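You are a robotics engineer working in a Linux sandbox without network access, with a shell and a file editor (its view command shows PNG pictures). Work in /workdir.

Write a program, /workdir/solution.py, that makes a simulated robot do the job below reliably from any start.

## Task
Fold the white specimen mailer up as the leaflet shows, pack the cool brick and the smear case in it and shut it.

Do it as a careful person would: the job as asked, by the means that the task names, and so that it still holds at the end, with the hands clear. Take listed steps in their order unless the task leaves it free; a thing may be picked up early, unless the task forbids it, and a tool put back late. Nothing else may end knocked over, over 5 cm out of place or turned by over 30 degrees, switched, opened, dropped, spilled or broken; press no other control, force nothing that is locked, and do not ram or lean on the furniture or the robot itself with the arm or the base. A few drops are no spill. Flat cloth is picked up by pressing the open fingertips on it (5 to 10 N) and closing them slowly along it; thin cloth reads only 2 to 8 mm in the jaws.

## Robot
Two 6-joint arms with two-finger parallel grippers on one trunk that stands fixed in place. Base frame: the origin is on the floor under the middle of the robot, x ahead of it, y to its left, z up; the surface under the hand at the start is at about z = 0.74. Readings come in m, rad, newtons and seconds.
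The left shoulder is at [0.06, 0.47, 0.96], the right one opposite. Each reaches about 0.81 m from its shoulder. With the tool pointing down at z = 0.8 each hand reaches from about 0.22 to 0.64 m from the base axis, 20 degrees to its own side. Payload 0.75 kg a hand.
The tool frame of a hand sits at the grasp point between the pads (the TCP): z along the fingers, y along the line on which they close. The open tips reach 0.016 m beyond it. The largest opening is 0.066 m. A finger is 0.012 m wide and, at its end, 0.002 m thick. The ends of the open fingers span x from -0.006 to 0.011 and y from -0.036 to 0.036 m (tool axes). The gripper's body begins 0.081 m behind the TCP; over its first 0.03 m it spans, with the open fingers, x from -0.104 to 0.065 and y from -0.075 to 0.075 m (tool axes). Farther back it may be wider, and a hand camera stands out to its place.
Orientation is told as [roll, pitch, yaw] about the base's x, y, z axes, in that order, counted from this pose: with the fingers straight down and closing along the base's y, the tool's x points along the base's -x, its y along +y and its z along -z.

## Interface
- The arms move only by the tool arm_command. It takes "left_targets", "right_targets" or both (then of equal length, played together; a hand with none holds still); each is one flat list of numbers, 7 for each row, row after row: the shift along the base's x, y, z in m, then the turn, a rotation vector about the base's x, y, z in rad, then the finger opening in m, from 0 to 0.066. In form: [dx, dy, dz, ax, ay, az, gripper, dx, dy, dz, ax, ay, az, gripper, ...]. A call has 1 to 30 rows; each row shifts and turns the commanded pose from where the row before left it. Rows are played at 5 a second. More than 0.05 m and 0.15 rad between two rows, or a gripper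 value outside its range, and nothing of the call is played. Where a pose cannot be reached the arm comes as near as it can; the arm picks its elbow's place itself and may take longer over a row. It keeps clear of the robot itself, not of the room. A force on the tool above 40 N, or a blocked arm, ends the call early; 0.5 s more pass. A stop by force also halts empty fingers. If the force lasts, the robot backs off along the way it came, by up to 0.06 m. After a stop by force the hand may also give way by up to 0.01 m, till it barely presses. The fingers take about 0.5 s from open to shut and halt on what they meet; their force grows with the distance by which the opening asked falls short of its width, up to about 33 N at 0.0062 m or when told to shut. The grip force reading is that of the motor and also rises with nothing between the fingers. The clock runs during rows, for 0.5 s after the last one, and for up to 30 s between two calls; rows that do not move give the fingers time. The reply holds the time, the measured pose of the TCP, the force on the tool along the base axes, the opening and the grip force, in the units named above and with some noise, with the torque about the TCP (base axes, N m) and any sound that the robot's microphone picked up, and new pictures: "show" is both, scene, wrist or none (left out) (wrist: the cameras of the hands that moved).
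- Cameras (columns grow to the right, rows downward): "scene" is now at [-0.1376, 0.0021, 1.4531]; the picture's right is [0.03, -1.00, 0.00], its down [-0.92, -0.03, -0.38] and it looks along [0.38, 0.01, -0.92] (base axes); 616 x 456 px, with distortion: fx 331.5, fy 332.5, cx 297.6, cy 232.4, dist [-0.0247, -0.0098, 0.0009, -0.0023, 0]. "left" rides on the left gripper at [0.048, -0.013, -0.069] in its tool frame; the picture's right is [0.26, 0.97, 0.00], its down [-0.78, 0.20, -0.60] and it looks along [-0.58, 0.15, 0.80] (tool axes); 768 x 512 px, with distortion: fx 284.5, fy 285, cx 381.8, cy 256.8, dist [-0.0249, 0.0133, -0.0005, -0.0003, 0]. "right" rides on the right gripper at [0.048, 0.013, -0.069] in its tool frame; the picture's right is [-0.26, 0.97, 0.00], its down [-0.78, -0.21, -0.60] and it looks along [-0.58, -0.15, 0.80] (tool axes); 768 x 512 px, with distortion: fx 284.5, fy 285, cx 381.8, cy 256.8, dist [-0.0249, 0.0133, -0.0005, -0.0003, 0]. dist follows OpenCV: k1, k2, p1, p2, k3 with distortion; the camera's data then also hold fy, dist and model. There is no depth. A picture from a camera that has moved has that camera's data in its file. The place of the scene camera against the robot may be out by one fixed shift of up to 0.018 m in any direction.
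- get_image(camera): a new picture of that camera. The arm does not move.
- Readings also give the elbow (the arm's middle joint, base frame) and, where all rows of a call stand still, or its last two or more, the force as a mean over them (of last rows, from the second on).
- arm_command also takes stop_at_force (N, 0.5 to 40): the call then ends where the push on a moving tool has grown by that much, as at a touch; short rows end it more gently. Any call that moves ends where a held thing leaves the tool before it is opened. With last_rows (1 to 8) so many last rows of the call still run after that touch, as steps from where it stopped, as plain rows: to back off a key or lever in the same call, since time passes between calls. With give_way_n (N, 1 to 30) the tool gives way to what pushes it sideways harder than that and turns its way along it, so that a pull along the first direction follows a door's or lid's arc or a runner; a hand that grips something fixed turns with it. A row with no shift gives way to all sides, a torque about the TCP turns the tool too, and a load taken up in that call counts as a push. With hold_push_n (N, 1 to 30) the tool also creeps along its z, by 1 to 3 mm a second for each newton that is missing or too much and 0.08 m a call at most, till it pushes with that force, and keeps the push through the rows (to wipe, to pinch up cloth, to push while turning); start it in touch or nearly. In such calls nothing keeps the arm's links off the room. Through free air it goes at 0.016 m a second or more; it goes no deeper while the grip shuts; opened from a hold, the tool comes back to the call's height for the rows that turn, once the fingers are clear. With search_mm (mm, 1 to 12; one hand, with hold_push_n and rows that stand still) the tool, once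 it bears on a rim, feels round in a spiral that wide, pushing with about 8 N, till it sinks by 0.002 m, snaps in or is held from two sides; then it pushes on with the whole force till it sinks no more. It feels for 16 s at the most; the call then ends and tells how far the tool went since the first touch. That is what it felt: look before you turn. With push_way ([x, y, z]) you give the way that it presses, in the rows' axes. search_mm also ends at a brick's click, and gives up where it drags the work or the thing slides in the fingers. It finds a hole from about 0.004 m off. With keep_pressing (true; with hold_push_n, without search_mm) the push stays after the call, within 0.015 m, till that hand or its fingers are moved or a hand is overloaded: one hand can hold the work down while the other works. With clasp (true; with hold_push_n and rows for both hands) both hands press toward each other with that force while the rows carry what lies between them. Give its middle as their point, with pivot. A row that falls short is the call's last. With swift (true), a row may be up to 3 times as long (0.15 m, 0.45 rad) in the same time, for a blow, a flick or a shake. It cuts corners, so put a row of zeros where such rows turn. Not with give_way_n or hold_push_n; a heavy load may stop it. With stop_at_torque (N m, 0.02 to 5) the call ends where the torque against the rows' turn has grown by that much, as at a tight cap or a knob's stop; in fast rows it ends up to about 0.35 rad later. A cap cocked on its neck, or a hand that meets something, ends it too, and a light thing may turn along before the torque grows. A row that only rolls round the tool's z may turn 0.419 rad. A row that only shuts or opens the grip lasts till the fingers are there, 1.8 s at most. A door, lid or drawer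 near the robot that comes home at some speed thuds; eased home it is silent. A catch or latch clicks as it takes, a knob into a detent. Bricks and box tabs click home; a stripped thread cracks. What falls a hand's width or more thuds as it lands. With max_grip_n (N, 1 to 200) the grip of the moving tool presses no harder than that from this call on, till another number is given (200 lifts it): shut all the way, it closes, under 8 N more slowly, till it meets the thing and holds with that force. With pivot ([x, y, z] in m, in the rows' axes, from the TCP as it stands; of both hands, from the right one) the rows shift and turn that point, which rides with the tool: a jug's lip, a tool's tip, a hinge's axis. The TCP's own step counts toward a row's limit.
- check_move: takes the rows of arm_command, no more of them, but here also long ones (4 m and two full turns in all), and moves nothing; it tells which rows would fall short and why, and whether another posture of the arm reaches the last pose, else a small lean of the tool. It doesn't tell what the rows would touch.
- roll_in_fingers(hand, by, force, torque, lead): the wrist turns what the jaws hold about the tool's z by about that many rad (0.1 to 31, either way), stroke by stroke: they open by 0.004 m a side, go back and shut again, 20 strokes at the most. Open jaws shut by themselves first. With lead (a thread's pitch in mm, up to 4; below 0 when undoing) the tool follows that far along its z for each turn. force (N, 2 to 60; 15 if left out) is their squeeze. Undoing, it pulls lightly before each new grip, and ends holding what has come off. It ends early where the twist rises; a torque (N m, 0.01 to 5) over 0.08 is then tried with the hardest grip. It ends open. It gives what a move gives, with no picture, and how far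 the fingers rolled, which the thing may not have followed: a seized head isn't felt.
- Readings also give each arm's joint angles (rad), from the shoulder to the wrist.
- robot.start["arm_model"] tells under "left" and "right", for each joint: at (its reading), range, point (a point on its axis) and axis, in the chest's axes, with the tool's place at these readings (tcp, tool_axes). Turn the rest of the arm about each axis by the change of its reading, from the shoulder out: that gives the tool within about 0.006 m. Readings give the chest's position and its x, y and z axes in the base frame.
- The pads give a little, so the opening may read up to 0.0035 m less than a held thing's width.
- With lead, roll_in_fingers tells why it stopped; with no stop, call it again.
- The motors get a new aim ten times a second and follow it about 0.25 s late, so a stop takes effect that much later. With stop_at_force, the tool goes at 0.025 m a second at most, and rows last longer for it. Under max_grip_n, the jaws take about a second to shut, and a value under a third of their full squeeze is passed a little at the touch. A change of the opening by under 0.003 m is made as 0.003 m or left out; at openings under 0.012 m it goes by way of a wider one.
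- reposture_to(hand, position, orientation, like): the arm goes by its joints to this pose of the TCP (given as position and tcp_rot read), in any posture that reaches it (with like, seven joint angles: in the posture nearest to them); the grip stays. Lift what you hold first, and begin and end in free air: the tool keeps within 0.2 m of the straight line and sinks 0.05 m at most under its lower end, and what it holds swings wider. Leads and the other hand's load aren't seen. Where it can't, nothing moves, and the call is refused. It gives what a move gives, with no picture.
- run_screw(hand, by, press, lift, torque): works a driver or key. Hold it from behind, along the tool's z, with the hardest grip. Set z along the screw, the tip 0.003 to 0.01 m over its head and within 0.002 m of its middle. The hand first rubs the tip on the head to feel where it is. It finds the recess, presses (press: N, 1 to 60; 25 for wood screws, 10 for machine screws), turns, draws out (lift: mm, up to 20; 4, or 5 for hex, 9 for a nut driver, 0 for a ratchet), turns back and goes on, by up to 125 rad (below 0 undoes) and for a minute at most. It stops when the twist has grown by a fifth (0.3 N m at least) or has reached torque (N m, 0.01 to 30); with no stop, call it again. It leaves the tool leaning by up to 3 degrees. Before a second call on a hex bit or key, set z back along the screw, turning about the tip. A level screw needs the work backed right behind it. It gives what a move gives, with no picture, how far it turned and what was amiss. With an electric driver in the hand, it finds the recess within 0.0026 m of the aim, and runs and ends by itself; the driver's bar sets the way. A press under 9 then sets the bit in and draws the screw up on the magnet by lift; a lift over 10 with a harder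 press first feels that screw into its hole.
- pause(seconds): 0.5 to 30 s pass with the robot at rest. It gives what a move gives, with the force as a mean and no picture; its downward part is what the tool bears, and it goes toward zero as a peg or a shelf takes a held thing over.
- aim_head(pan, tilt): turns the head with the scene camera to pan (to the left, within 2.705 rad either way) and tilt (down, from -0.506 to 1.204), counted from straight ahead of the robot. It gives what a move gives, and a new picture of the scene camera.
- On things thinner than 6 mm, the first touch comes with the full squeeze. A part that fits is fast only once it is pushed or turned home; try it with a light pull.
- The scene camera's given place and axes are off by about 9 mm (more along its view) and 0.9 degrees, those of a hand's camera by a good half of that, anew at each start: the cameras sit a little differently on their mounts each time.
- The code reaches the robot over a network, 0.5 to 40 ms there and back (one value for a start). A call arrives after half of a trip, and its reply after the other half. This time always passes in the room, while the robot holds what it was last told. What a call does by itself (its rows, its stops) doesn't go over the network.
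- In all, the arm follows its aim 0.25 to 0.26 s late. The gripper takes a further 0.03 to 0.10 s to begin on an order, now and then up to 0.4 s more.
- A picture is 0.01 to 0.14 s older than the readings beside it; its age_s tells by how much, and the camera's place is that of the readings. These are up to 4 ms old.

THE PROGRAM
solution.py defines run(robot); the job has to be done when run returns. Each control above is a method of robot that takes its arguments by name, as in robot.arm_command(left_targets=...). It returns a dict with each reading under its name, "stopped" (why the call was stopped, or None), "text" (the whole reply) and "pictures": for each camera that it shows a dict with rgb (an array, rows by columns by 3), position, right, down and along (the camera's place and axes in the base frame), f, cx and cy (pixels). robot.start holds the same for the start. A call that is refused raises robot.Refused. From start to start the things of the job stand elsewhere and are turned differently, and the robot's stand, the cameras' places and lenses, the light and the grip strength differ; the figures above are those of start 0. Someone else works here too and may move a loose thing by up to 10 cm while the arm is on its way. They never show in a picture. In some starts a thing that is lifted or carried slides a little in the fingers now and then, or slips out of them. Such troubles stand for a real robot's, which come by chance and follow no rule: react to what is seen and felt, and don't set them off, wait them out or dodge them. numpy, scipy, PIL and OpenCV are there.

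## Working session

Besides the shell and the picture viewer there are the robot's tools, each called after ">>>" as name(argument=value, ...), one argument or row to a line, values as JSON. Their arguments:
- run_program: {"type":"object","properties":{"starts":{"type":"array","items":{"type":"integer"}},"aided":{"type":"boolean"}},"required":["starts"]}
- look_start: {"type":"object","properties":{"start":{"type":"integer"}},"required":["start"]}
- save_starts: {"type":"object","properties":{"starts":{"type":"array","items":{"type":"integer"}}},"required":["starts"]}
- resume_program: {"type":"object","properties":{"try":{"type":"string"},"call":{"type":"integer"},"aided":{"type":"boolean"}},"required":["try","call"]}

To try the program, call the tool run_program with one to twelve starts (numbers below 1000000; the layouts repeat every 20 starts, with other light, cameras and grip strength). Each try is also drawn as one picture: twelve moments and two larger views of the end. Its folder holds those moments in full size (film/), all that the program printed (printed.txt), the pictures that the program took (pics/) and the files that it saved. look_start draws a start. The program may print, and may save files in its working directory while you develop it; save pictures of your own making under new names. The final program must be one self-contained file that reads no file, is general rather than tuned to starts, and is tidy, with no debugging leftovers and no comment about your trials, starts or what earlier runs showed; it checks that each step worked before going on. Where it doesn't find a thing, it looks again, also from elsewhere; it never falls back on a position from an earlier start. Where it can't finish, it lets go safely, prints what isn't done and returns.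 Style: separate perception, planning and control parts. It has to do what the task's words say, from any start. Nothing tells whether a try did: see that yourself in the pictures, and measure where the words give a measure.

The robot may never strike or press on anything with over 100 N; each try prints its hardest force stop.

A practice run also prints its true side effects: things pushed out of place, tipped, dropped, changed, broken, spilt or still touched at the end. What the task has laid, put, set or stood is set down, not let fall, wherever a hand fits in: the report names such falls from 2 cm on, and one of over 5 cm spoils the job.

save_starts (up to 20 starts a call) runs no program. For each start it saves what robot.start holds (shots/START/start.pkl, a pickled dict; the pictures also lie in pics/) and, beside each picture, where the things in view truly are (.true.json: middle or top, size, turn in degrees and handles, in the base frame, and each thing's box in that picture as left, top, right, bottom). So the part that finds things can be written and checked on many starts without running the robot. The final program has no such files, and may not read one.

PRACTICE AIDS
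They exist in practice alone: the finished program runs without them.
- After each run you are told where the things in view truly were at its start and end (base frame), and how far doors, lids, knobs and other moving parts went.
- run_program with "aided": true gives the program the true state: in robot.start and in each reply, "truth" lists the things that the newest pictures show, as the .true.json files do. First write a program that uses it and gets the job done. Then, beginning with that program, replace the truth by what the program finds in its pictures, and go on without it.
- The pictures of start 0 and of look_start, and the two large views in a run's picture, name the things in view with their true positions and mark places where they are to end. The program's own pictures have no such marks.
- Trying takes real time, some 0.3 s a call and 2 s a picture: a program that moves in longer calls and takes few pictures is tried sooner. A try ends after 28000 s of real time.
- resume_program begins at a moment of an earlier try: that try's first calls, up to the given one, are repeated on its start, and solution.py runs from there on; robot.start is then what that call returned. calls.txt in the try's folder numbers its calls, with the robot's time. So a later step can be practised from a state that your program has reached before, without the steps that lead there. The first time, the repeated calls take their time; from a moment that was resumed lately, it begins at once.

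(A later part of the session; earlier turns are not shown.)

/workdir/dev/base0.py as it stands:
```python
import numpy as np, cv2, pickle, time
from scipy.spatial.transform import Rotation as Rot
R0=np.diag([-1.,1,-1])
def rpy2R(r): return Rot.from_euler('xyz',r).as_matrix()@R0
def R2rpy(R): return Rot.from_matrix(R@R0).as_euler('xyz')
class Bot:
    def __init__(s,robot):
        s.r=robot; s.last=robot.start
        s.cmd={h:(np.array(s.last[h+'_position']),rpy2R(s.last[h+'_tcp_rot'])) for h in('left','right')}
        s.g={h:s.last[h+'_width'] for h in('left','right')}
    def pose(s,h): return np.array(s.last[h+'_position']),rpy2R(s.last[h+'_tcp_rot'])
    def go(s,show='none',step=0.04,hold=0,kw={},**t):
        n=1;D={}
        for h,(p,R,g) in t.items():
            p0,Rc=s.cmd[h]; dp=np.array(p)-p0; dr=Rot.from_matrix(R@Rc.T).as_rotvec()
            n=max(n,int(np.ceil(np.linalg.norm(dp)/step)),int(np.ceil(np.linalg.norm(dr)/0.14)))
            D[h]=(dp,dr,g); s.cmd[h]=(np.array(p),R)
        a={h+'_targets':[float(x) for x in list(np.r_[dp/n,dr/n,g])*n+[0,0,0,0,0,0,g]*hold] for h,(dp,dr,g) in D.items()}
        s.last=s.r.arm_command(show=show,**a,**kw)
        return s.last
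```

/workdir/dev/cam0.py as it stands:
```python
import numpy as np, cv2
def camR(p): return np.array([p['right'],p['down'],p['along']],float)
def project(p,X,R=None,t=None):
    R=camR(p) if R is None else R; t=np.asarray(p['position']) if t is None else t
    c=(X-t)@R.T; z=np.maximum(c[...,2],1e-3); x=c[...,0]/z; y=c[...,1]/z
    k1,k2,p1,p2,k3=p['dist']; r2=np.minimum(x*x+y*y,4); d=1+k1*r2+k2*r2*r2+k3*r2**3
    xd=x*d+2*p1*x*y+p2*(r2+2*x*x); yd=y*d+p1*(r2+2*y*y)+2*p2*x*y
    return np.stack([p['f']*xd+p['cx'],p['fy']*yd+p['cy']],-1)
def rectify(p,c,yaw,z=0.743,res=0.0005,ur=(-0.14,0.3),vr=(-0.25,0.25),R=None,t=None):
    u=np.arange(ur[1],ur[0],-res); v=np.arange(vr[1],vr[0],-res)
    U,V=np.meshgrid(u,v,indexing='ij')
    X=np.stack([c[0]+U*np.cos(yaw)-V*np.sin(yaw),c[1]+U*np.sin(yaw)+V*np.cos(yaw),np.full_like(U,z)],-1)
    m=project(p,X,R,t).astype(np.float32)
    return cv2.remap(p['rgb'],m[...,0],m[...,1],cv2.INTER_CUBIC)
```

View /tmp/a.png

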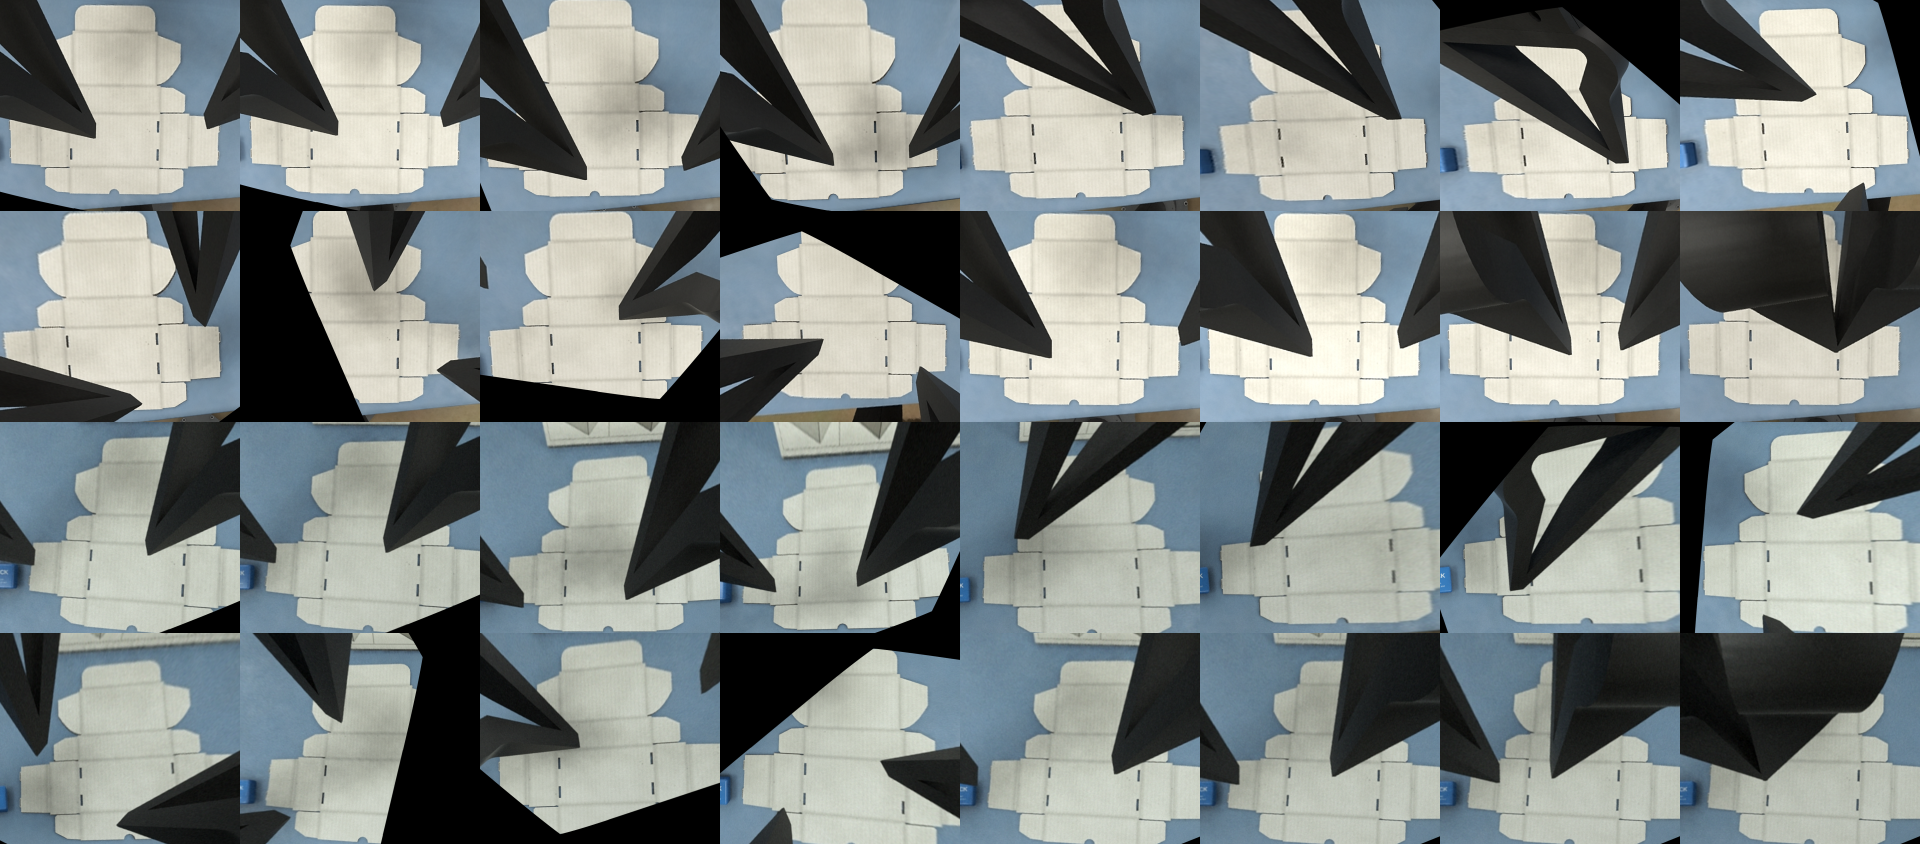

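```bash
cd /workdir; python3 - <<'E'
import sys; sys.path.insert(0,'dev')
from cam0 import *
import pickle
log=pickle.load(open('runs/003_start18/log.pkl','rb'))
P=[p for r in log[1:] for p in r['pictures'].values()]
ims=[]
for i in (1,8):
    im=np.ascontiguousarray(rectify(P[i],(0.352,0.012),np.radians(-5))[...,::-1])
    ims.append(im)
cv2.imwrite('/tmp/a.png',np.hstack(ims))
E
```

```text
(no output)
```

View /tmp/a.png

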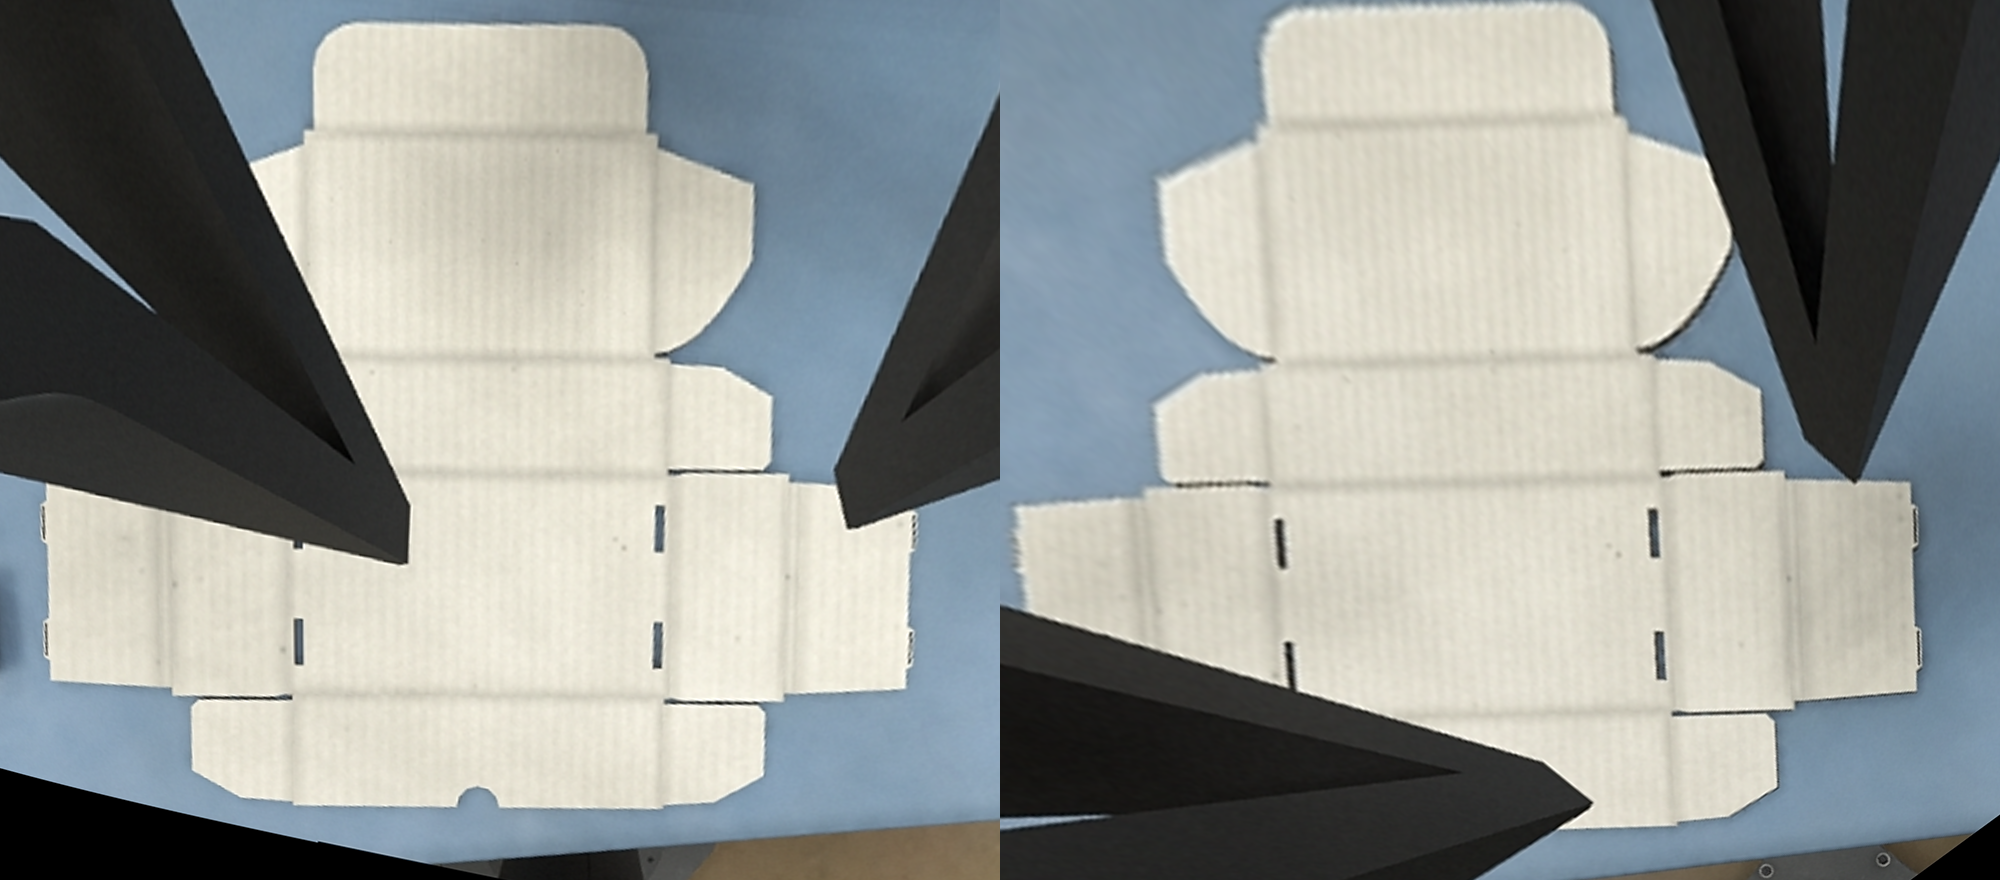

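```bash
cd /workdir; cat > dev/fit0.py <<'E'
import sys; sys.path.insert(0,'/workdir/dev')
from cam0 import *
import pickle
from scipy.spatial.transform import Rotation as Rot
from scipy import ndimage as ndi
from scipy.optimize import least_squares
HALF=np.array([(-104,0),(-106,7),(-114,10.5),(-114,96.3),(-111,96.3),(-110.5,124),(-97,149),(-62,149),(-59,146),(-56.5,146),(-56.5,160),(-53,160),(-51,222),
 (51,222),(53,160),(56.5,160),(56.5,146),(59,146),(62,149),(97,149),(110.5,124),(111,96),(114.4,96),(116,94),(125,111),(140,125),(163,137),(201,137),(218,89),(224.4,89),(224.4,84),(262,84),(273,79),(278,68),(278,0)])/1000
def outline(H): return np.vstack([H,(H*[1,-1])[::-1][1:-1]])
def samples(O,step=0.004,minlen=0.009):
    P=[];T=[];I=[]
    for i,(a,b) in enumerate(zip(O,np.roll(O,-1,0))):
        L=np.linalg.norm(b-a)
        if L<minlen: continue
        n=max(1,int((L-0.004)/step))
        for s in (0.002+(np.arange(n)+.5)/n*(L-0.004))/L: P.append(a+s*(b-a));T.append((b-a)/L);I.append(i)
    P=np.array(P);T=np.array(T)
    N=np.stack([-T[:,1],T[:,0]],1)  # outward
    return P,T,N,np.array(I)
def feats(rgb):
    f=cv2.GaussianBlur(rgb.astype(np.float32),(0,0),0.7)
    ch=(f[...,0]-f[...,2])/(f[...,0]+f[...,2]+10)
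    return f,ch
def masks(rgb):
    f,ch=feats(rgb)
    g=f.mean(2)
    card=(ch>-0.08)&(g>110); blue=(ch<-0.12)&(g>40)
    return card,blue
def samp(im,xy): return cv2.remap(im,xy[...,0].astype(np.float32),xy[...,1].astype(np.float32),cv2.INTER_LINEAR,borderMode=cv2.BORDER_CONSTANT)
def fit(p,R,t,O,z=0.0028,radii=(40,30,20,12,8,5,3,3)):
    """R,t camera in box frame"""
    P,T,N,I=samples(O); P3=np.c_[P,np.full(len(P),z)]; N3=np.c_[N,np.zeros(len(P))];T3=np.c_[T,np.zeros(len(P))]
    f,ch=feats(p['rgb']); card,blue=masks(p['rgb']); card=card.astype(np.float32); blue=blue.astype(np.float32)
    red=f[...,0]
    for rad in radii:
        x=project(p,P3,R,t); tt=project(p,P3+T3*1e-3,R,t)-x; n=np.stack([-tt[:,1],tt[:,0]],1); n/=np.linalg.norm(n,axis=1,keepdims=True)+1e-9
        n*=np.sign(((project(p,P3+N3*1e-3,R,t)-x)*n).sum(1))[:,None]
        s=np.arange(-rad-5,rad+5.01,0.5); xy=x[:,None]+s[None,:,None]*n[:,None]
        r=samp(red,xy);c=samp(card,xy);b=samp(blue,xy)
        g=(r[:,9:-11]-r[:,11:-9])*(c[:,4:-16]>.5)*(b[:,20:]>.5)
        k=np.argmax(g*np.exp(-0.5*(s[10:-10]/rad)**2),1); ii=np.arange(len(k)); ok=(g[ii,k]>6)&(k>0)&(k<g.shape[1]-1)&(((P3-t)@R.T)[:,2]>0.03)
        gg=(r[:,9:-11]-r[:,11:-9]);k=np.clip(k,1,g.shape[1]-2);a,b_,c_=gg[ii,k-1],gg[ii,k],gg[ii,k+1]
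        d=s[10:-10][k]+0.5*np.clip(0.5*(a-c_)/np.minimum(a-2*b_+c_,-1e-3),-1,1)
        q=x+d[:,None]*n
        def res(v):
            return ((project(p,P3[ok],R@Rot.from_rotvec(v[:3]).as_matrix().T,t+v[3:])-q[ok])*n[ok]).sum(1)
        sol=least_squares(lambda v:np.r_[res(v),v[:3]*rad*1,v[3:]*rad*10],np.zeros(6),loss='cauchy',f_scale=max(0.4,rad/6),x_scale=0.01,max_nfev=15)
        v=sol.x; e=res(v); R=R@Rot.from_rotvec(v[:3]).as_matrix().T; t=t+v[3:]
    return R,t,e,(q[ok],n[ok],I[ok],P[ok])
def coarse(p,R,t,O):
    res=0.004
    card,blue=masks(p['rgb']); q=dict(p); q['rgb']=card.astype(np.float32)-blue
    im=rectify(q,(0,0),0,0.003,res,(-0.24,0.4),(-0.34,0.34),R,t)
    best=(-1e9,)
    for sc in (0.92,0.96,1,1.04,1.08):
      for a in np.radians(np.arange(-6,6.1,2)):
        Q=O@np.array([[np.cos(a),np.sin(a)],[-np.sin(a),np.cos(a)]])*sc
        T=np.zeros((125,135),np.uint8); cv2.fillPoly(T,[np.round(np.c_[(0.27-Q[:,1])/res,(0.33-Q[:,0])/res]*16).astype(np.int32)],1,shift=4)
        T=2*T.astype(np.float32)-cv2.dilate(T,np.ones((11,11)))
        m=cv2.matchTemplate(im,T,cv2.TM_CCORR); _,v,_,l=cv2.minMaxLoc(m)
        if v/sc>best[0]: best=(v/sc,sc,a,0.07-l[1]*res,0.07-l[0]*res)
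    _,sc,a,du,dv=best
    Z=Rot.from_rotvec([0,0,-a]).as_matrix()
    return R@Z.T,Z@(t-[du,dv,0])/sc
def boxcam(p,c,yaw):
    Z=Rot.from_rotvec([0,0,yaw]).as_matrix()
    return camR(p)@Z,Z.T@(np.array(p['position'])-[c[0],c[1],0.74])
E
cat > /tmp/f.py <<'E'
import sys; sys.path.insert(0,'/workdir/dev')
from fit0 import *
out=[]
for run,c,yaw in (('003_start18',(0.352,0.012),-5.3),('003_start12',(0.336,0.004),2.2)):
    log=pickle.load(open(f'runs/{run}/log.pkl','rb'))
    for r in log[1:]:
        for h,p in r['pictures'].items():
            R0,t0=boxcam(p,c,np.radians(yaw)); O=outline(HALF)
            R,t=coarse(p,R0,t0,O); R,t,e,obs=fit(p,R,t,O,radii=(20,12,8,5,3,3))
            print(h,len(e),np.median(abs(e)).round(2),np.degrees(Rot.from_matrix(R.T@R0).as_rotvec()).round(1),((t-t0)*1000).round(1))
            out.append((run,h,p,R,t,obs,r))
pickle.dump(out,open('/tmp/fits.pkl','wb'))
E
time python3 /tmp/f.py
```

```text
right 266 0.45 [0.5 2.5 0.3] [  8.5 -17.1   7.5]
right 266 0.45 [0.5 2.6 0.2] [  8.6 -16.2   7.9]
right 233 0.32 [ 0.2  2.7 -1. ] [  6.3 -13.6   7.6]
right 212 0.27 [-0.4  2.3 -2.1] [  5.  -12.9   4.9]
right 241 0.42 [ 0.6  2.5 -1.6] [ 5.7 -8.9  0.9]
right 229 0.33 [ 1.2  2.3 -2. ] [ 3.8 -7.  -0.5]
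right 201 0.26 [ 1.5  2.5 -1.8] [ 6.1 -5.7  1.1]
right 274 0.31 [ 1.4  2.4 -1.6] [ 2.6 -6.8  1.5]
right 247 0.28 [ 0.4  2.1 -1.6] [  4.4 -12.9   0.3]
right 149 0.37 [0.1 1.5 0.2] [ -7.6 -15.8   1.7]
right 187 0.2 [ 0.2  2.7 -1.6] [ 3.1 -9.3  5.4]
right 215 0.37 [ 0.9  2.4 -0.6] [ 1.3 -4.5  3.8]
right 266 0.37 [0.5 2.6 0.2] [  7.9 -17.6   7.6]
right 249 0.31 [0.4 2.6 0.2] [  8.1 -16.8   8. ]
right 236 0.36 [0.3 2.7 0.2] [  8.5 -15.9   8.5]
right 189 0.35 [-0.1  2.5  0.2] [  7.2 -13.    9.5]
left 225 0.43 [ 4.6 -2.8  3. ] [ -4.5   5.7 -14.9]
left 218 0.39 [ 3.9 -3.6  2.6] [ -8.3   2.2 -10.4]
left 245 0.33 [ 3.7 -4.2  0.1] [ 0.7 -0.4 -6.2]
left 227 0.28 [ 2.5 -4.4 -1.1] [ 0.8 -1.4 -3.8]
left 249 0.44 [ 3.5 -4.3 -0.1] [3.2 0.3 1. ]
left 244 0.34 [ 3.9 -1.9 -1.8] [ 4.   2.9 -2.3]
left 229 0.42 [ 5.4 -1.4 -1.9] [ 1.3  3.1 -2.9]
left 290 0.42 [ 4.6 -2.4 -0.3] [-1.7  0.3 -0.4]
left 262 0.29 [ 2.9 -3.9 -1.4] [ 3.6  4.7 -6.7]
left 180 0.4 [ 4.4 -4.9  2. ] [-1.4 -9.1 -7. ]
left 169 0.21 [ 3.7 -1.7 -1.7] [-9.4 -5.8 -6.3]
left 213 0.41 [ 5.4 -3.2  1.3] [-5.7 -3.5  3.2]
left 286 0.36 [ 4.  -3.2  3. ] [ 1.9 -4.5 -5.5]
left 260 0.36 [ 3.7 -3.4  3. ] [ 0.4 -1.9 -6.3]
left 247 0.42 [ 4.2 -3.1  2.9] [ 2.6 -6.2 -5.4]
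left 210 0.32 [ 5.6 -2.3  2.7] [  8.6 -18.1  -4.7]
right 276 0.46 [ 0.4 -0.2 -2. ] [-2.9 -6.1  4.7]
right 274 0.48 [ 0.5 -0.1 -2.2] [-2.8 -5.9  6.4]
right 248 0.3 [ 0.8 -0.2 -1.9] [-4.1 -5.7  4.8]
right 246 0.29 [ 1.  -0.2 -1.8] [-5.5 -2.4  3.3]
right 267 0.38 [ 0.9 -0.2 -1.9] [ 1.6 -8.8  1.2]
right 265 0.33 [ 0.7  0.5 -1.6] [ 1.6 -7.6 -1.6]
right 235 0.4 [-0.   0.4 -1.5] [ 0.9 -8.3 -3.2]
right 286 0.33 [ 0.4  0.3 -1.9] [ 0.9 -7.6 -0.4]
right 267 0.31 [ 1.4 -0.2 -1.4] [ -2.7 -10.3  -3.2]
right 170 0.37 [-0.2 -1.2 -1.5] [-7.3  5.1  0.4]
right 183 0.24 [ 0.6  0.6 -1.7] [-8.1 -0.7  3.1]
right 204 0.5 [-0.1 -0.3 -1.9] [ 1.  -4.8  2.3]
right 290 0.37 [ 0.8 -0.1 -2. ] [-3.3 -8.6  4.9]
right 269 0.35 [ 0.7 -0.  -2. ] [-2.4 -7.6  5.6]
right 255 0.37 [ 0.5 -0.1 -2. ] [-2.5 -5.9  5.7]
right 228 0.41 [-0.5  0.6 -1.8] [2.7 2.9 7.1]
left 286 0.49 [-1.   0.1  0.4] [0.6 2.4 1.2]
left 274 0.53 [-1.   0.1  0.3] [-0.4  1.5  0.3]
left 254 0.29 [-1.1  0.1  0.6] [-1.4  2.1  1.6]
left 253 0.35 [-0.7  0.3  0.7] [-1.7 -0.8  0.6]
left 274 0.38 [-1.7  0.2  0.6] [-2.9  7.4 -3.4]
left 275 0.34 [-1.5  0.   0.8] [-3.   4.5 -4.7]
left 264 0.38 [-1.4 -0.1  1.1] [-4.3  4.9 -3.2]
left 281 0.36 [-1.7 -0.1  0.9] [-4.8  6.7 -3.5]
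left 268 0.31 [-1.4 -0.3  0.5] [-4.   4.2 -5.3]
left 174 0.48 [ 0.1 -0.4 -0.1] [-3.  -2.5 -2.3]
left 173 0.25 [-0.4  0.1  1.1] [-2.8 -3.9  3.8]
left 216 0.49 [-1.1  0.3  0.4] [-1.5  5.8 -0.3]
left 294 0.41 [-1.2  0.2  0.3] [0.5 5.  2.3]
left 273 0.37 [-1.1  0.3  0.3] [0.7 3.5 2.5]
left 256 0.41 [-1.   0.3  0.3] [1.  2.6 2.9]
left 222 0.41 [0.5 1.  0.1] [ 5.9 -9.7  4.1]
real	0m6.909s
user	0m6.515s
sys	0m0.427s
```

```bash
cd /workdir; cat > /tmp/f2.py <<'E'
import sys; sys.path.insert(0,'/workdir/dev')
from fit0 import *
out=pickle.load(open('/tmp/fits.pkl','rb'))
H=HALF.copy()
for it in range(4):
    def resid(v,nv=len(H)):
        Hh=H+v[:nv*2].reshape(-1,2); O=outline(Hh); O0=outline(H); E=[]
        for run,h,p,R,t,(q,n,I,P),r in out:
            a=O0[I];b=np.roll(O0,-1,0)[I]; s=((P-a)*(b-a)).sum(1)/((b-a)**2).sum(1)
            Pn=O[I]+s[:,None]*(np.roll(O,-1,0)[I]-O[I])
            E.append(((project(p,np.c_[Pn,np.full(len(P),0.0028)],R,t)-q)*n).sum(1)+v[-1])
        return np.r_[np.concatenate(E),v[:nv*2]*300]
    sol=least_squares(resid,np.zeros(len(H)*2+1),loss='cauchy',f_scale=0.5,x_scale=1e-3,max_nfev=8)
    H=H+sol.x[:-1].reshape(-1,2); H[0,1]=H[-1,1]=0
    print(it,sol.x[-1])
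    new=[];es=[]
    for run,h,p,R,t,obs,r in out:
        R,t,e,obs=fit(p,R,t,outline(H),radii=(3,3)); new.append((run,h,p,R,t,obs,r)); es.append(np.median(abs(e)))
    out=new; print(np.mean(es))
print(np.round(H*1000,1).tolist())
pickle.dump(out,open('/tmp/fits2.pkl','wb')); np.save('/tmp/H.npy',H)
S=0;W=0
for run,h,p,R,t,obs,r in out:
    im=rectify(p,(0,0),0,0.0028,0.00025,(-0.125,0.29),(-0.24,0.24),R,t).astype(np.float32)
    dark=cv2.morphologyEx((im.mean(2)<75).astype(np.uint8),cv2.MORPH_OPEN,np.ones((25,25)))
    w=1-cv2.dilate(dark,np.ones((31,31))).astype(np.float32)
    u=np.arange(0.29,-0.125,-0.00025)[:,None];v=np.arange(0.24,-0.24,-0.00025)[None]
    d=np.sqrt((u-t[0])**2+(v-t[1])**2+t[2]**2); w=w*((t[2]/d)**2/d)**4
    S=S+im*w[...,None];W=W+w
S=S+S[:,::-1];W=W+W[:,::-1]
im=np.ascontiguousarray((S/(W[...,None]+1e-9))[:,:1000,::-1].astype(np.uint8))
for k in range(-120,290,10):
    y=int((290-k)*4); cv2.line(im,(0,y),(12,y),(0,0,255)); cv2.putText(im,str(k),(14,y+4),0,0.4,(0,0,255))
for k in range(0,240,10):
    x=int((240-k)*4); cv2.line(im,(x,0),(x,12),(0,0,255)); cv2.putText(im,str(k),(x-12,26),0,0.4,(0,0,255))
cv2.imwrite('/tmp/a.png',im)
g=im[...,2].astype(float)
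pu=g[:,800:900].mean(1); pv=g[1080:1240].mean(0)
from scipy.signal import find_peaks
print('u',[290-i/4 for i in find_peaks(-ndi.gaussian_filter1d(pu,2),prominence=5)[0]])
print('v',[240-i/4 for i in find_peaks(-ndi.gaussian_filter1d(pv,2),prominence=4)[0]])
print('v lid',[240-i/4 for i in find_peaks(-ndi.gaussian_filter1d(g[400:520].mean(0),2),prominence=5)[0]])
print('v ear',[240-i/4 for i in find_peaks(-ndi.gaussian_filter1d(g[780:900].mean(0),2),prominence=5)[0]])
E
time python3 /tmp/f2.py
```

```text
0 0.09427272899367625
0.2231948736529243
1 0.08090226617109342
0.1811199592103164
2 0.06055908270970269
0.1442454612870081
3 0.04179351842133782
0.11768290544185883
[[-104.0, 0.0], [-106.0, 7.0], [-114.2, 10.5], [-114.2, 96.3], [-112.2, 96.2], [-110.3, 123.2], [-96.2, 148.3], [-61.8, 148.3], [-59.0, 146.0], [-57.5, 146.0], [-57.5, 160.0], [-53.5, 160.0], [-50.2, 220.6], [51.4, 220.5], [54.6, 159.0], [58.4, 159.9], [58.7, 145.8], [59.0, 146.0], [61.8, 148.1], [97.2, 148.1], [111.4, 123.0], [113.1, 95.8], [114.4, 96.0], [117.7, 92.7], [126.5, 109.0], [140.9, 122.3], [164.1, 136.7], [201.4, 136.6], [218.4, 88.9], [224.4, 89.0], [224.2, 82.8], [260.4, 82.7], [270.4, 77.1], [277.3, 66.4], [277.4, 0.0]]
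u [np.float64(280.5), np.float64(224.5), np.float64(115.0), np.float64(57.25), np.float64(-55.75), np.float64(-115.75)]
v [np.float64(221.75), np.float64(207.25), np.float64(184.75), np.float64(163.5), np.float64(157.75), np.float64(98.25)]
v lid [np.float64(138.25), np.float64(87.25), np.float64(42.5)]
v ear [np.float64(231.25), np.float64(149.75), np.float64(95.25), np.float64(65.25)]
real	0m45.583s
user	0m47.996s
sys	0m4.489s
```

View /tmp/a.png

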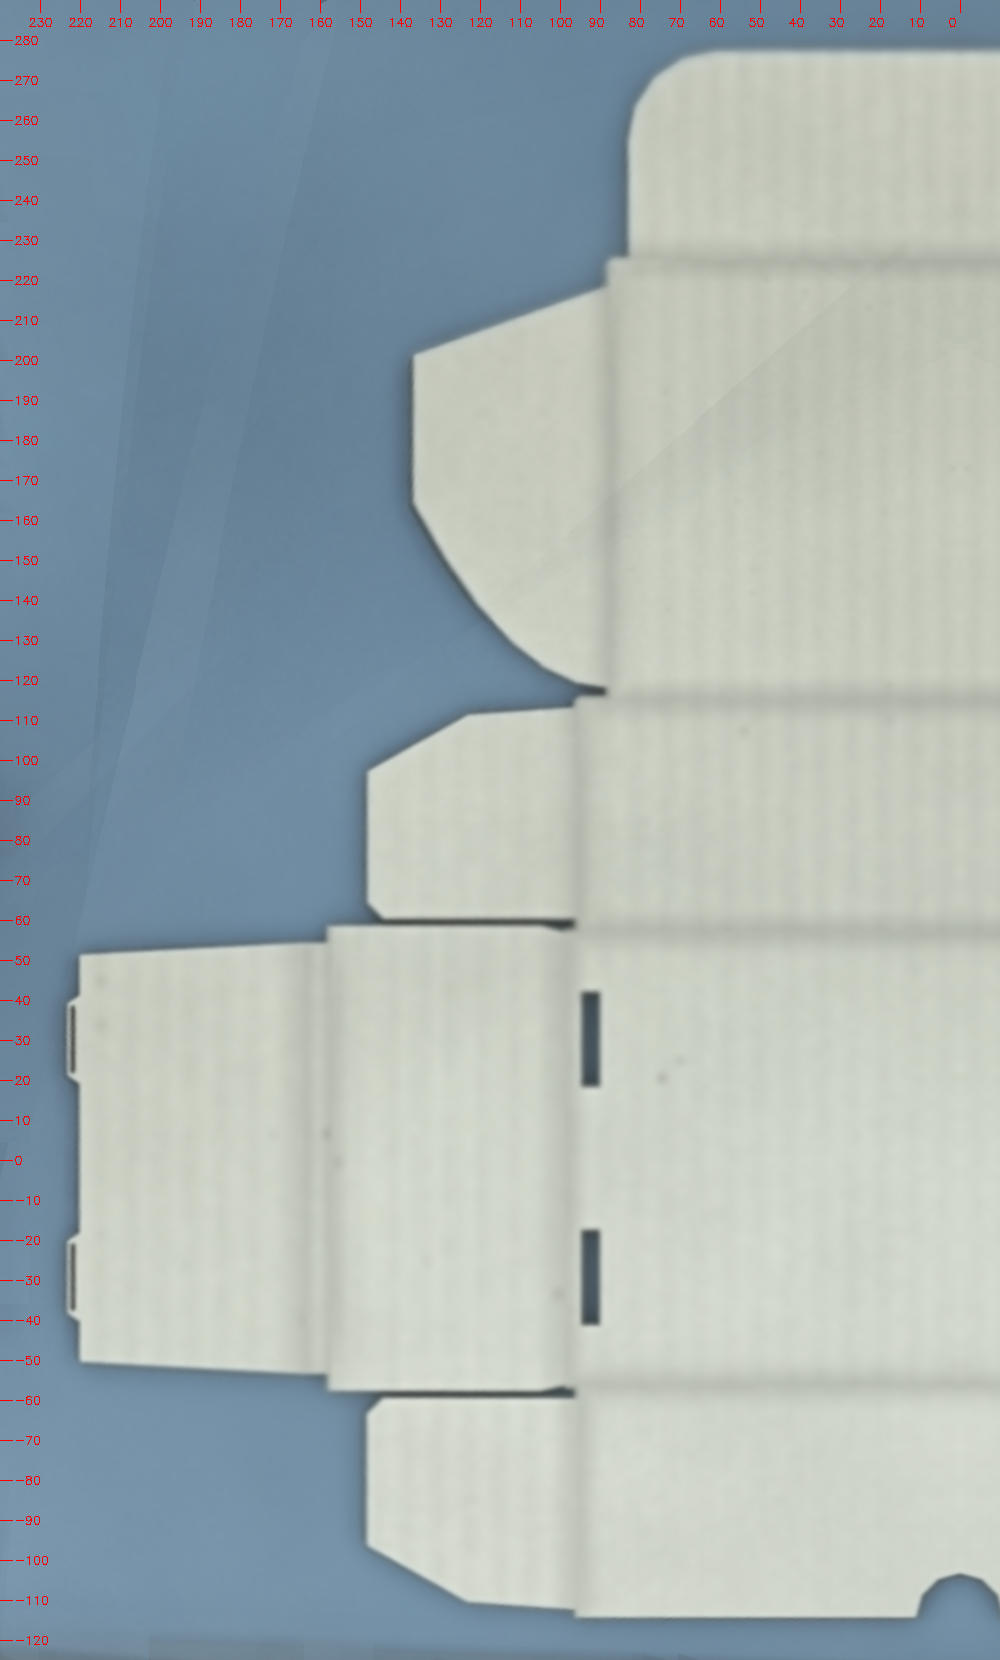

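```bash
cd /workdir; cat > dev/kin0.py <<'E'
import numpy as np
from scipy.spatial.transform import Rotation as Rot
def rotm(axis,a):
    x,y,z=axis;c,s=np.cos(a),np.sin(a);C=1-c
    return np.array([[c+x*x*C,x*y*C-z*s,x*z*C+y*s],[y*x*C+z*s,c+y*y*C,y*z*C-x*s],[z*x*C-y*s,z*y*C+x*s,c+z*z*C]])
J=[0,1,3,4,5,6]
class Kin:
    def __init__(s,m,chest=(0,0,0.96)):
        s.at=np.array(m['at'])[J]; s.pt=np.array(m['point'])[J]+chest; ax=np.array(m['axis'])[J]; s.ax=ax/np.linalg.norm(ax,axis=1,keepdims=True)
        s.rng=np.array(m['range'])[J]; s.p=np.array(m['tcp'])+chest; U,_,V=np.linalg.svd(np.array(m['tool_axes']).T); s.R=U@V
    def fk(s,q):
        R=np.eye(3);t=np.zeros(3);P=[];A=[]
        for i in range(6):
            P.append(R@s.pt[i]+t);A.append(R@s.ax[i])
            Ri=rotm(s.ax[i],q[i]-s.at[i]); t=t+R@(s.pt[i]-Ri@s.pt[i]); R=R@Ri
        return R@s.p+t,R@s.R,np.array(P),np.array(A)
E
cat > /tmp/k.py <<'E'
import sys; sys.path.insert(0,'/workdir/dev')
from fit0 import *; from kin0 import *; from base0 import rpy2R
np.set_printoptions(precision=4,suppress=True,linewidth=200)
out=pickle.load(open('/tmp/fits2.pkl','rb'))
for run,c,yaw in (('003_start18',(0.352,0.012),-5.3),('003_start12',(0.336,0.004),2.2)):
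  st=pickle.load(open(f'runs/{run}/log.pkl','rb'))[0]
  for hand in('right','left'):
    K=Kin(st['arm_model'][hand]); 
    if run=='003_start18': print(*K.fk(np.zeros(6)),sep='\n')
    D=[o for o in out if o[0]==run and o[1]==hand][:13]
    Z=Rot.from_rotvec([0,0,np.radians(yaw)]).as_matrix()
    data=[]
    for _,h,p,R,t,obs,r in D:
        q=np.array(r[h+'_joint angles'])[J]; pr=np.array(r[h+'_position']);Rr=rpy2R(r[h+'_tcp_rot'])
        pf,Rf,P,A=K.fk(q)
        tc=Rr.T@(p['position']-pr); Rc=Rr.T@camR(p).T
        tau=[sum(m*np.cross(x-P[i],[0,0,-9.8])@A[i] for m,x,j in ((0.8,(P[1]+P[2])/2,1),(0.9,(P[2]+P[4])/2,2),(0.9,(P[4]+pf)/2,5)) if j>=i) for i in range(6)]
        data.append((q,tc,Rc,Z@t+[c[0],c[1],0.74],Z@R.T,np.array(tau),pf-pr))
    print(np.abs([d[-1] for d in data]).max(0), np.mean([d[1] for d in data],0))
    def res(v,mode):
        E=[]
        for q,tc,Rc,tw,Rw,tau,_ in data:
            pf,Rf,P,A=K.fk(q+v[:6]+tau*v[12:18]*mode)
            Rp=Rf@Rot.from_rotvec(v[6:9]).as_matrix()@Rc; tp=pf+Rf@(tc+v[9:12])+[v[18],v[19],0]
            # error at tcp
            dR=Rp@Rw.T; tcpw=tw-Rw@Rc.T@tc; tcpp=tp-Rp@Rc.T@tc
            E.append(np.r_[(tcpp-tcpw)*1000,np.degrees(Rot.from_matrix(dR).as_rotvec())*3])
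        return np.array(E)
    sig=np.r_[[0.05]*6,[0.01]*3,[0.004]*3,[0.01]*6,0.001,0.001]
    for mode in(0,1):
        sol=least_squares(lambda v:np.r_[res(v,mode).ravel(),v/sig],np.zeros(20),x_scale=sig)
        E=res(sol.x,mode);print(run,hand,mode,'rms',np.sqrt((E**2).mean(0)).round(2),'\n  off',np.degrees(sol.x[:6]).round(2),'cam',np.degrees(sol.x[6:9]).round(2),(sol.x[9:12]*1000).round(1),'flex',sol.x[12:18])
    print(E.round(1))
E
python3 /tmp/k.py
```

```text
[ 0.1195 -0.47    1.7598]
[[ 1.     -0.0009 -0.0006]
 [ 0.0009  1.     -0.    ]
 [ 0.0006  0.      1.    ]]
[[ 0.06   -0.47    0.912 ]
 [ 0.06   -0.47    0.96  ]
 [ 0.1195 -0.47    1.26  ]
 [ 0.1196 -0.47    1.46  ]
 [ 0.1196 -0.47    1.56  ]
 [ 0.1196 -0.47    1.6647]]
[[ 0.      0.      1.    ]
 [-0.0001  1.      0.    ]
 [-0.0001  1.     -0.    ]
 [ 0.0002  0.      1.    ]
 [-0.0001  1.      0.    ]
 [ 0.0002 -0.      1.    ]]
[0.0004 0.0004 0.0007] [ 0.0476  0.0125 -0.0697]
003_start18 right 0 rms [0.44 0.49 0.49 0.36 0.3  0.24] 
  off [-1.28 -0.11  0.06  2.44  1.48 -0.37] cam [ 0.05 -0.2   0.08] [ 0.7 -5.3 -2.8] flex [-0. -0. -0.  0.  0.  0.]
003_start18 right 1 rms [0.49 0.41 0.41 0.3  0.3  0.24] 
  off [-1.28 -0.31  0.75  2.44  1.47 -0.38] cam [ 0.05 -0.2   0.08] [ 0.7 -5.4 -2.8] flex [ 0.      0.0004 -0.003   0.0001 -0.0005  0.    ]
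[[-0.7  0.3  0.5  0.6 -0.1 -0.1]
 [-0.2 -0.3 -0.1  0.2 -0.4 -0.2]
 [-0.1  0.1 -0.4  0.5  0.   0.2]
 [-0.4 -0.1  0.4 -0.1  0.1  0.2]
 [ 0.4  0.8  0.7 -0.3  0.3 -0.1]
 [-0.9  0.4  0.2 -0.2 -0.3  0.1]
 [-0.5  0.4 -0.4 -0.1  0.  -0.3]
 [ 0.1 -0.  -0.5 -0.3  0.2 -0.2]
 [-0.   0.4  0.5 -0.1 -0.1  0.1]
 [ 0.8 -0.1  0.   0.1  0.7 -0.5]
 [ 0.3 -0.4 -0.5 -0.5 -0.5 -0.3]
 [ 0.5 -0.3 -0.4  0.1 -0.2  0.2]
 [-0.3 -0.8 -0.  -0.2 -0.1  0. ]]
[0.1194 0.47   1.7597]
[[ 1.      0.0007 -0.0008]
 [-0.0007  1.     -0.0001]
 [ 0.0008  0.0001  1.    ]]
[[0.06   0.47   0.9119]
 [0.06   0.47   0.96  ]
 [0.1195 0.47   1.26  ]
 [0.1196 0.4699 1.46  ]
 [0.1195 0.47   1.56  ]
 [0.1195 0.47   1.6647]]
[[ 0.      0.     -1.    ]
 [-0.0001  1.      0.    ]
 [-0.0001  1.      0.    ]
 [-0.      0.     -1.    ]
 [-0.0001  1.      0.0001]
 [ 0.      0.0001 -1.    ]]
[0.0006 0.0004 0.0004] [ 0.0475 -0.012  -0.0698]
003_start18 left 0 rms [0.72 1.91 1.44 0.71 0.69 0.56] 
  off [ 1.6   0.84 -0.78 -5.51  0.99  2.6 ] cam [ 0.02 -0.04 -0.11] [0.  0.4 0. ] flex [-0.  0. -0.  0.  0. -0.]
003_start18 left 1 rms [0.7  1.86 1.39 0.72 0.68 0.56] 
  off [ 1.6   0.92  0.74 -5.5   0.96  2.59] cam [ 0.   -0.07 -0.11] [ 0.1  0.5 -0.4] flex [-0.     -0.     -0.0072 -0.0022 -0.001  -0.    ]
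[[-1.1 -4.8  3.7 -1.6 -2.  -1.8]
 [ 1.5 -1.1 -0.9  1.5  0.5 -0.5]
 [-0.6  0.6 -0.3 -0.2 -0.   0. ]
 [-0.2  0.2 -0.3 -0.2 -0.1  0.1]
 [-0.5 -0.7  0.5  0.4 -0.2  0.2]
 [ 0.4 -0.1  0.7  0.4  0.4  0.5]
 [-0.1  0.8 -1.1  0.2  0.6 -0.2]
 [ 1.   0.3 -0.1  0.  -0.1  0.2]
 [ 0.7 -1.3  1.1  0.2 -0.2  0.3]
 [-0.4  2.2  0.2 -1.   0.9  0.1]
 [-0.2  0.5 -0.2 -0.2  0.1  0.1]
 [-0.1  1.5 -1.8 -0.6  0.1  0.3]
 [-0.4  3.2 -1.9  0.1 -0.1  0.1]]
[0.0007 0.0004 0.0005] [ 0.0476  0.0125 -0.0697]
003_start12 right 0 rms [0.47 0.36 0.67 0.24 0.26 0.29] 
  off [-0.05 -0.14  0.05  0.02 -0.03  1.66] cam [-0.44 -0.26  0.15] [ 5.8 -3.5 -1.4] flex [-0. -0. -0.  0.  0.  0.]
003_start12 right 1 rms [0.45 0.32 0.63 0.29 0.25 0.3 ] 
  off [-0.04  0.11  0.14  0.03 -0.01  1.67] cam [-0.43 -0.28  0.15] [ 5.8 -3.4 -1.6] flex [ 0.     -0.0004 -0.0008 -0.      0.0017 -0.    ]
[[ 0.  -0.1 -0.2  0.2 -0.3 -0.1]
 [-0.2  0.4 -1.1  0.1 -0.4  0.5]
 [-0.4 -0.5 -0.9  0.1 -0.1 -0.1]
 [ 0.4 -0.8 -0.4 -0.   0.1 -0. ]
 [-0.4  0.3  0.6 -0.3  0.1  0.3]
 [ 0.4 -0.   0.3 -0.3 -0.2 -0.5]
 [-0.2 -0.1  0.8 -0.2  0.  -0.2]
 [ 0.   0.2  0.7 -0.2  0.2  0.1]
 [-0.3  0.2 -0.1 -0.4  0.  -0.6]
 [ 0.9  0.2  1.   0.7  0.5  0.1]
 [ 0.4 -0.  -0.5 -0.3 -0.3 -0.2]
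 [ 0.4  0.2  0.2  0.2  0.2  0.3]
 [-0.9  0.1 -0.1 -0.  -0.4  0.2]]
[0.0005 0.0003 0.0008] [ 0.0475 -0.012  -0.0699]
003_start12 left 0 rms [0.52 0.5  0.55 0.23 0.3  0.18] 
  off [-0.27 -0.1   0.11  0.75 -0.29  0.19] cam [-0.07 -0.49  0.02] [ 2.5 -2.1  1.6] flex [ 0. -0.  0. -0. -0.  0.]
003_start12 left 1 rms [0.55 0.49 0.48 0.2  0.29 0.18] 
  off [-0.28 -0.27  0.65  0.76 -0.26  0.18] cam [-0.06 -0.49  0.02] [ 2.5 -2.   1.8] flex [ 0.      0.0003 -0.0024  0.0014  0.0036  0.    ]
[[-1.3  0.   0.2 -0.1 -0.2 -0.2]
 [ 0.4  0.6  0.8  0.1 -0.2  0.3]
 [ 0.2 -0.6 -0.8  0.2  0.1  0.2]
 [ 0.2  0.4 -0.5 -0.1  0.   0.1]
 [ 0.3 -0.5  0.5  0.1  0.1 -0.1]
 [-0.2 -0.3  0.1  0.2  0.   0.2]
 [-0.6  0.1  0.4  0.3  0.1 -0.2]
 [ 0.4 -0.3  0.8 -0.1 -0.1 -0.2]
 [ 0.3 -0.  -0.   0.2  0.2  0. ]
 [ 0.8  0.2 -0.3 -0.3  0.7  0. ]
 [ 0.   0.9 -0.2 -0.1 -0.6 -0. ]
 [ 0.2 -0.2 -0.5  0.3 -0.1  0.2]
 [-0.7 -0.9 -0.  -0.2 -0.3 -0.2]]
```

```bash
cd /workdir; cat > dev/kin1.py <<'E'
import numpy as np
from scipy.spatial.transform import Rotation as Rot
R0=np.diag([-1.,1,-1])
def rpy2R(r): return Rot.from_euler('xyz',r).as_matrix()@R0
def R2rpy(R): return Rot.from_matrix(R@R0).as_euler('xyz')
def Rz(a): c,s=np.cos(a),np.sin(a); return np.array([[c,-s,0],[s,c,0],[0,0,1.]])
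def Ry(a): c,s=np.cos(a),np.sin(a); return np.array([[c,0,s],[0,1.,0],[-s,0,c]])
def Rx(a): c,s=np.cos(a),np.sin(a); return np.array([[1.,0,0],[0,c,-s],[0,s,c]])
J=[0,1,3,4,5,6]
UP=np.array([0.05955,0,0.3]);FORE=0.3;TOOL=0.2
RNG=np.array([[-3.05433,3.05433],[-1.81514,1.22173],[0.03491,3.10669],[-3.05433,3.05433],[-1.8326,2.19911],[-3.05433,3.05433]])
SG={'right':1,'left':-1}
def fk(h,q,full=False):
    s=SG[h]; sh=np.array([0.06,-0.47*s,0.96])
    R1=Rz(s*q[0]);R2=R1@Ry(q[1]); el=sh+R2@UP; R3=R2@Ry(q[2]); wr=el+R3[:,2]*FORE
    R4=R3@Rz(s*q[3]);R5=R4@Ry(q[4]);R=R5@Rz(s*q[5]); p=wr+R[:,2]*TOOL
    if full: return p,R,np.array([sh,sh,el,wr,wr,wr]),np.array([[0,0,s],R1[:,1],R1[:,1],s*R3[:,2],R4[:,1],s*R[:,2]])
    return p,R
def ik(h,p,R,like=None):
    s=SG[h]; w=np.asarray(p)-R[:,2]*TOOL-[0.06,-0.47*s,0.96]
    a=np.arctan2(w[1],w[0]); r=np.hypot(w[0],w[1]); d=np.linalg.norm(w); L=np.linalg.norm(UP); b=np.arctan2(UP[0],UP[2])
    c=(d*d-L*L-FORE**2)/(2*L*FORE)
    if abs(c)>1: return None
    e=np.arccos(c); q2=np.arctan2(r,w[2])-np.arctan2(FORE*np.sin(e),L+FORE*np.cos(e))-b; q3=e+b
    M=(Rz(a)@Ry(q2+q3)).T@R
    q5=np.arccos(np.clip(M[2,2],-1,1)); q4=np.arctan2(M[1,2],M[0,2]); q6=np.arctan2(M[2,1],-M[2,0])
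    wrap=lambda x:(x+np.pi)%(2*np.pi)-np.pi
    A=np.array([s*a,q2,q3,s*q4,q5,s*q6]);B=np.array([s*a,q2,q3,wrap(s*q4+np.pi),-q5,wrap(s*q6+np.pi)])
    if like is None: return A if abs(A[3])<=abs(B[3]) else B
    return A if np.abs(A-like).sum()<=np.abs(B-like).sum() else B
def gravity(h,q):
    p,R,P,A=fk(h,q,True)
    return np.array([sum(m*np.cross(x-P[i],[0,0,-9.8])@A[i] for m,x,j in ((0.8,(P[1]+P[2])/2,1),(0.9,(P[2]+P[4])/2,2),(0.9,(P[4]+p)/2,5)) if j>=i) for i in range(6)])
E
python3 - <<'E'
import sys; sys.path.insert(0,'/workdir/dev')
from kin1 import *
import pickle
np.set_printoptions(precision=4,suppress=True,linewidth=200)
log=pickle.load(open('runs/003_start12/log.pkl','rb'))
for h in ('left','right'):
  E=[]
  for r in log:
    q=np.array(r[h+'_joint angles'])[J]; p,R=fk(h,q)
    E.append(np.r_[p-r[h+'_position'],Rot.from_matrix(R@rpy2R(r[h+'_tcp_rot']).T).as_rotvec(),ik(h,r[h+'_position'],rpy2R(r[h+'_tcp_rot']))-q])
  print(np.mean(E,0),np.std(E,0),sep='\n')
for s in range(20):
    d=pickle.load(open(f'shots/{s}/start.pkl','rb')); print(d['chest position'],d['head pan, tilt'],d['left_position'],d['right_position'],d['pictures']['left']['f'],d['pictures']['left']['cx'],d['pictures']['scene']['f'],d['pictures']['scene']['position'])
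E
cat dev/base0.py > solution.py; cat >> solution.py <<'E'
import sys; sys.path.insert(0,'/workdir/dev')
from kin1 import *
def run(robot):
    b=Bot(robot)
    log=[]
    rng=np.random.default_rng(0)
    park={'left':([0.3,0.42,1.0],rpy2R([0,0,0]),0.066),'right':([0.3,-0.42,1.0],rpy2R([0,0,0]),0.066)}
    log.append((dict(b.cmd),robot.start))
    b.go(**park); log.append((dict(b.cmd),b.last))
    for k in range(12):
        T={}
        for h,s in (('left',1),('right',-1)):
            while 1:
                p=np.array([rng.uniform(0.3,0.45),s*rng.uniform(0.14,0.3),rng.uniform(0.83,0.9)]);R=rpy2R([-s*rng.uniform(0,0.6),rng.uniform(-0.5,0.3),s*rng.uniform(-1,0.5)])
                q=ik(h,p,R)
                if q is not None and q[2]>0.6 and q[4]>0.4: break
            T[h]=(p,R,0.066)
        b.go(**T,hold=k%3*2); log.append((dict(b.cmd),b.last))
        for j in range(7):
            sc=[0.01,0.005,0.003,0.002,0.002,0.001,0][j]
            T={h:(T[h][0]+rng.normal(0,sc,3),T[h][1],0.066) for h in T}
            b.go(**T,hold=k%3); log.append((dict(b.cmd),b.last))
    pickle.dump(log,open('log.pkl','wb'))
    b.go(**park)
    log=[]
    b.go(right=([0.36,-0.1,0.95],rpy2R([0,0.2,1.3]),0.066))
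    for rp,g in (((-1.0,0,0),0.066),((-1.0,0,0),0.0),((0,-1.0,-1.57),0.066),((0,-1.0,-1.57),0.0),((0,-0.6,-0.8),0.066)):
        r=b.go(left=([0.36,0.03,0.84],rpy2R(rp),g),hold=3); print(r['text'])
        log.append((r,robot.get_image(camera='right'),robot.get_image(camera='scene')))
    pickle.dump(log,open('log2.pkl','wb'))
E
```

```text
Traceback (most recent call last):
  File "<stdin>", line 10, in <module>
TypeError: unsupported operand type(s) for -: 'NoneType' and 'float'
```

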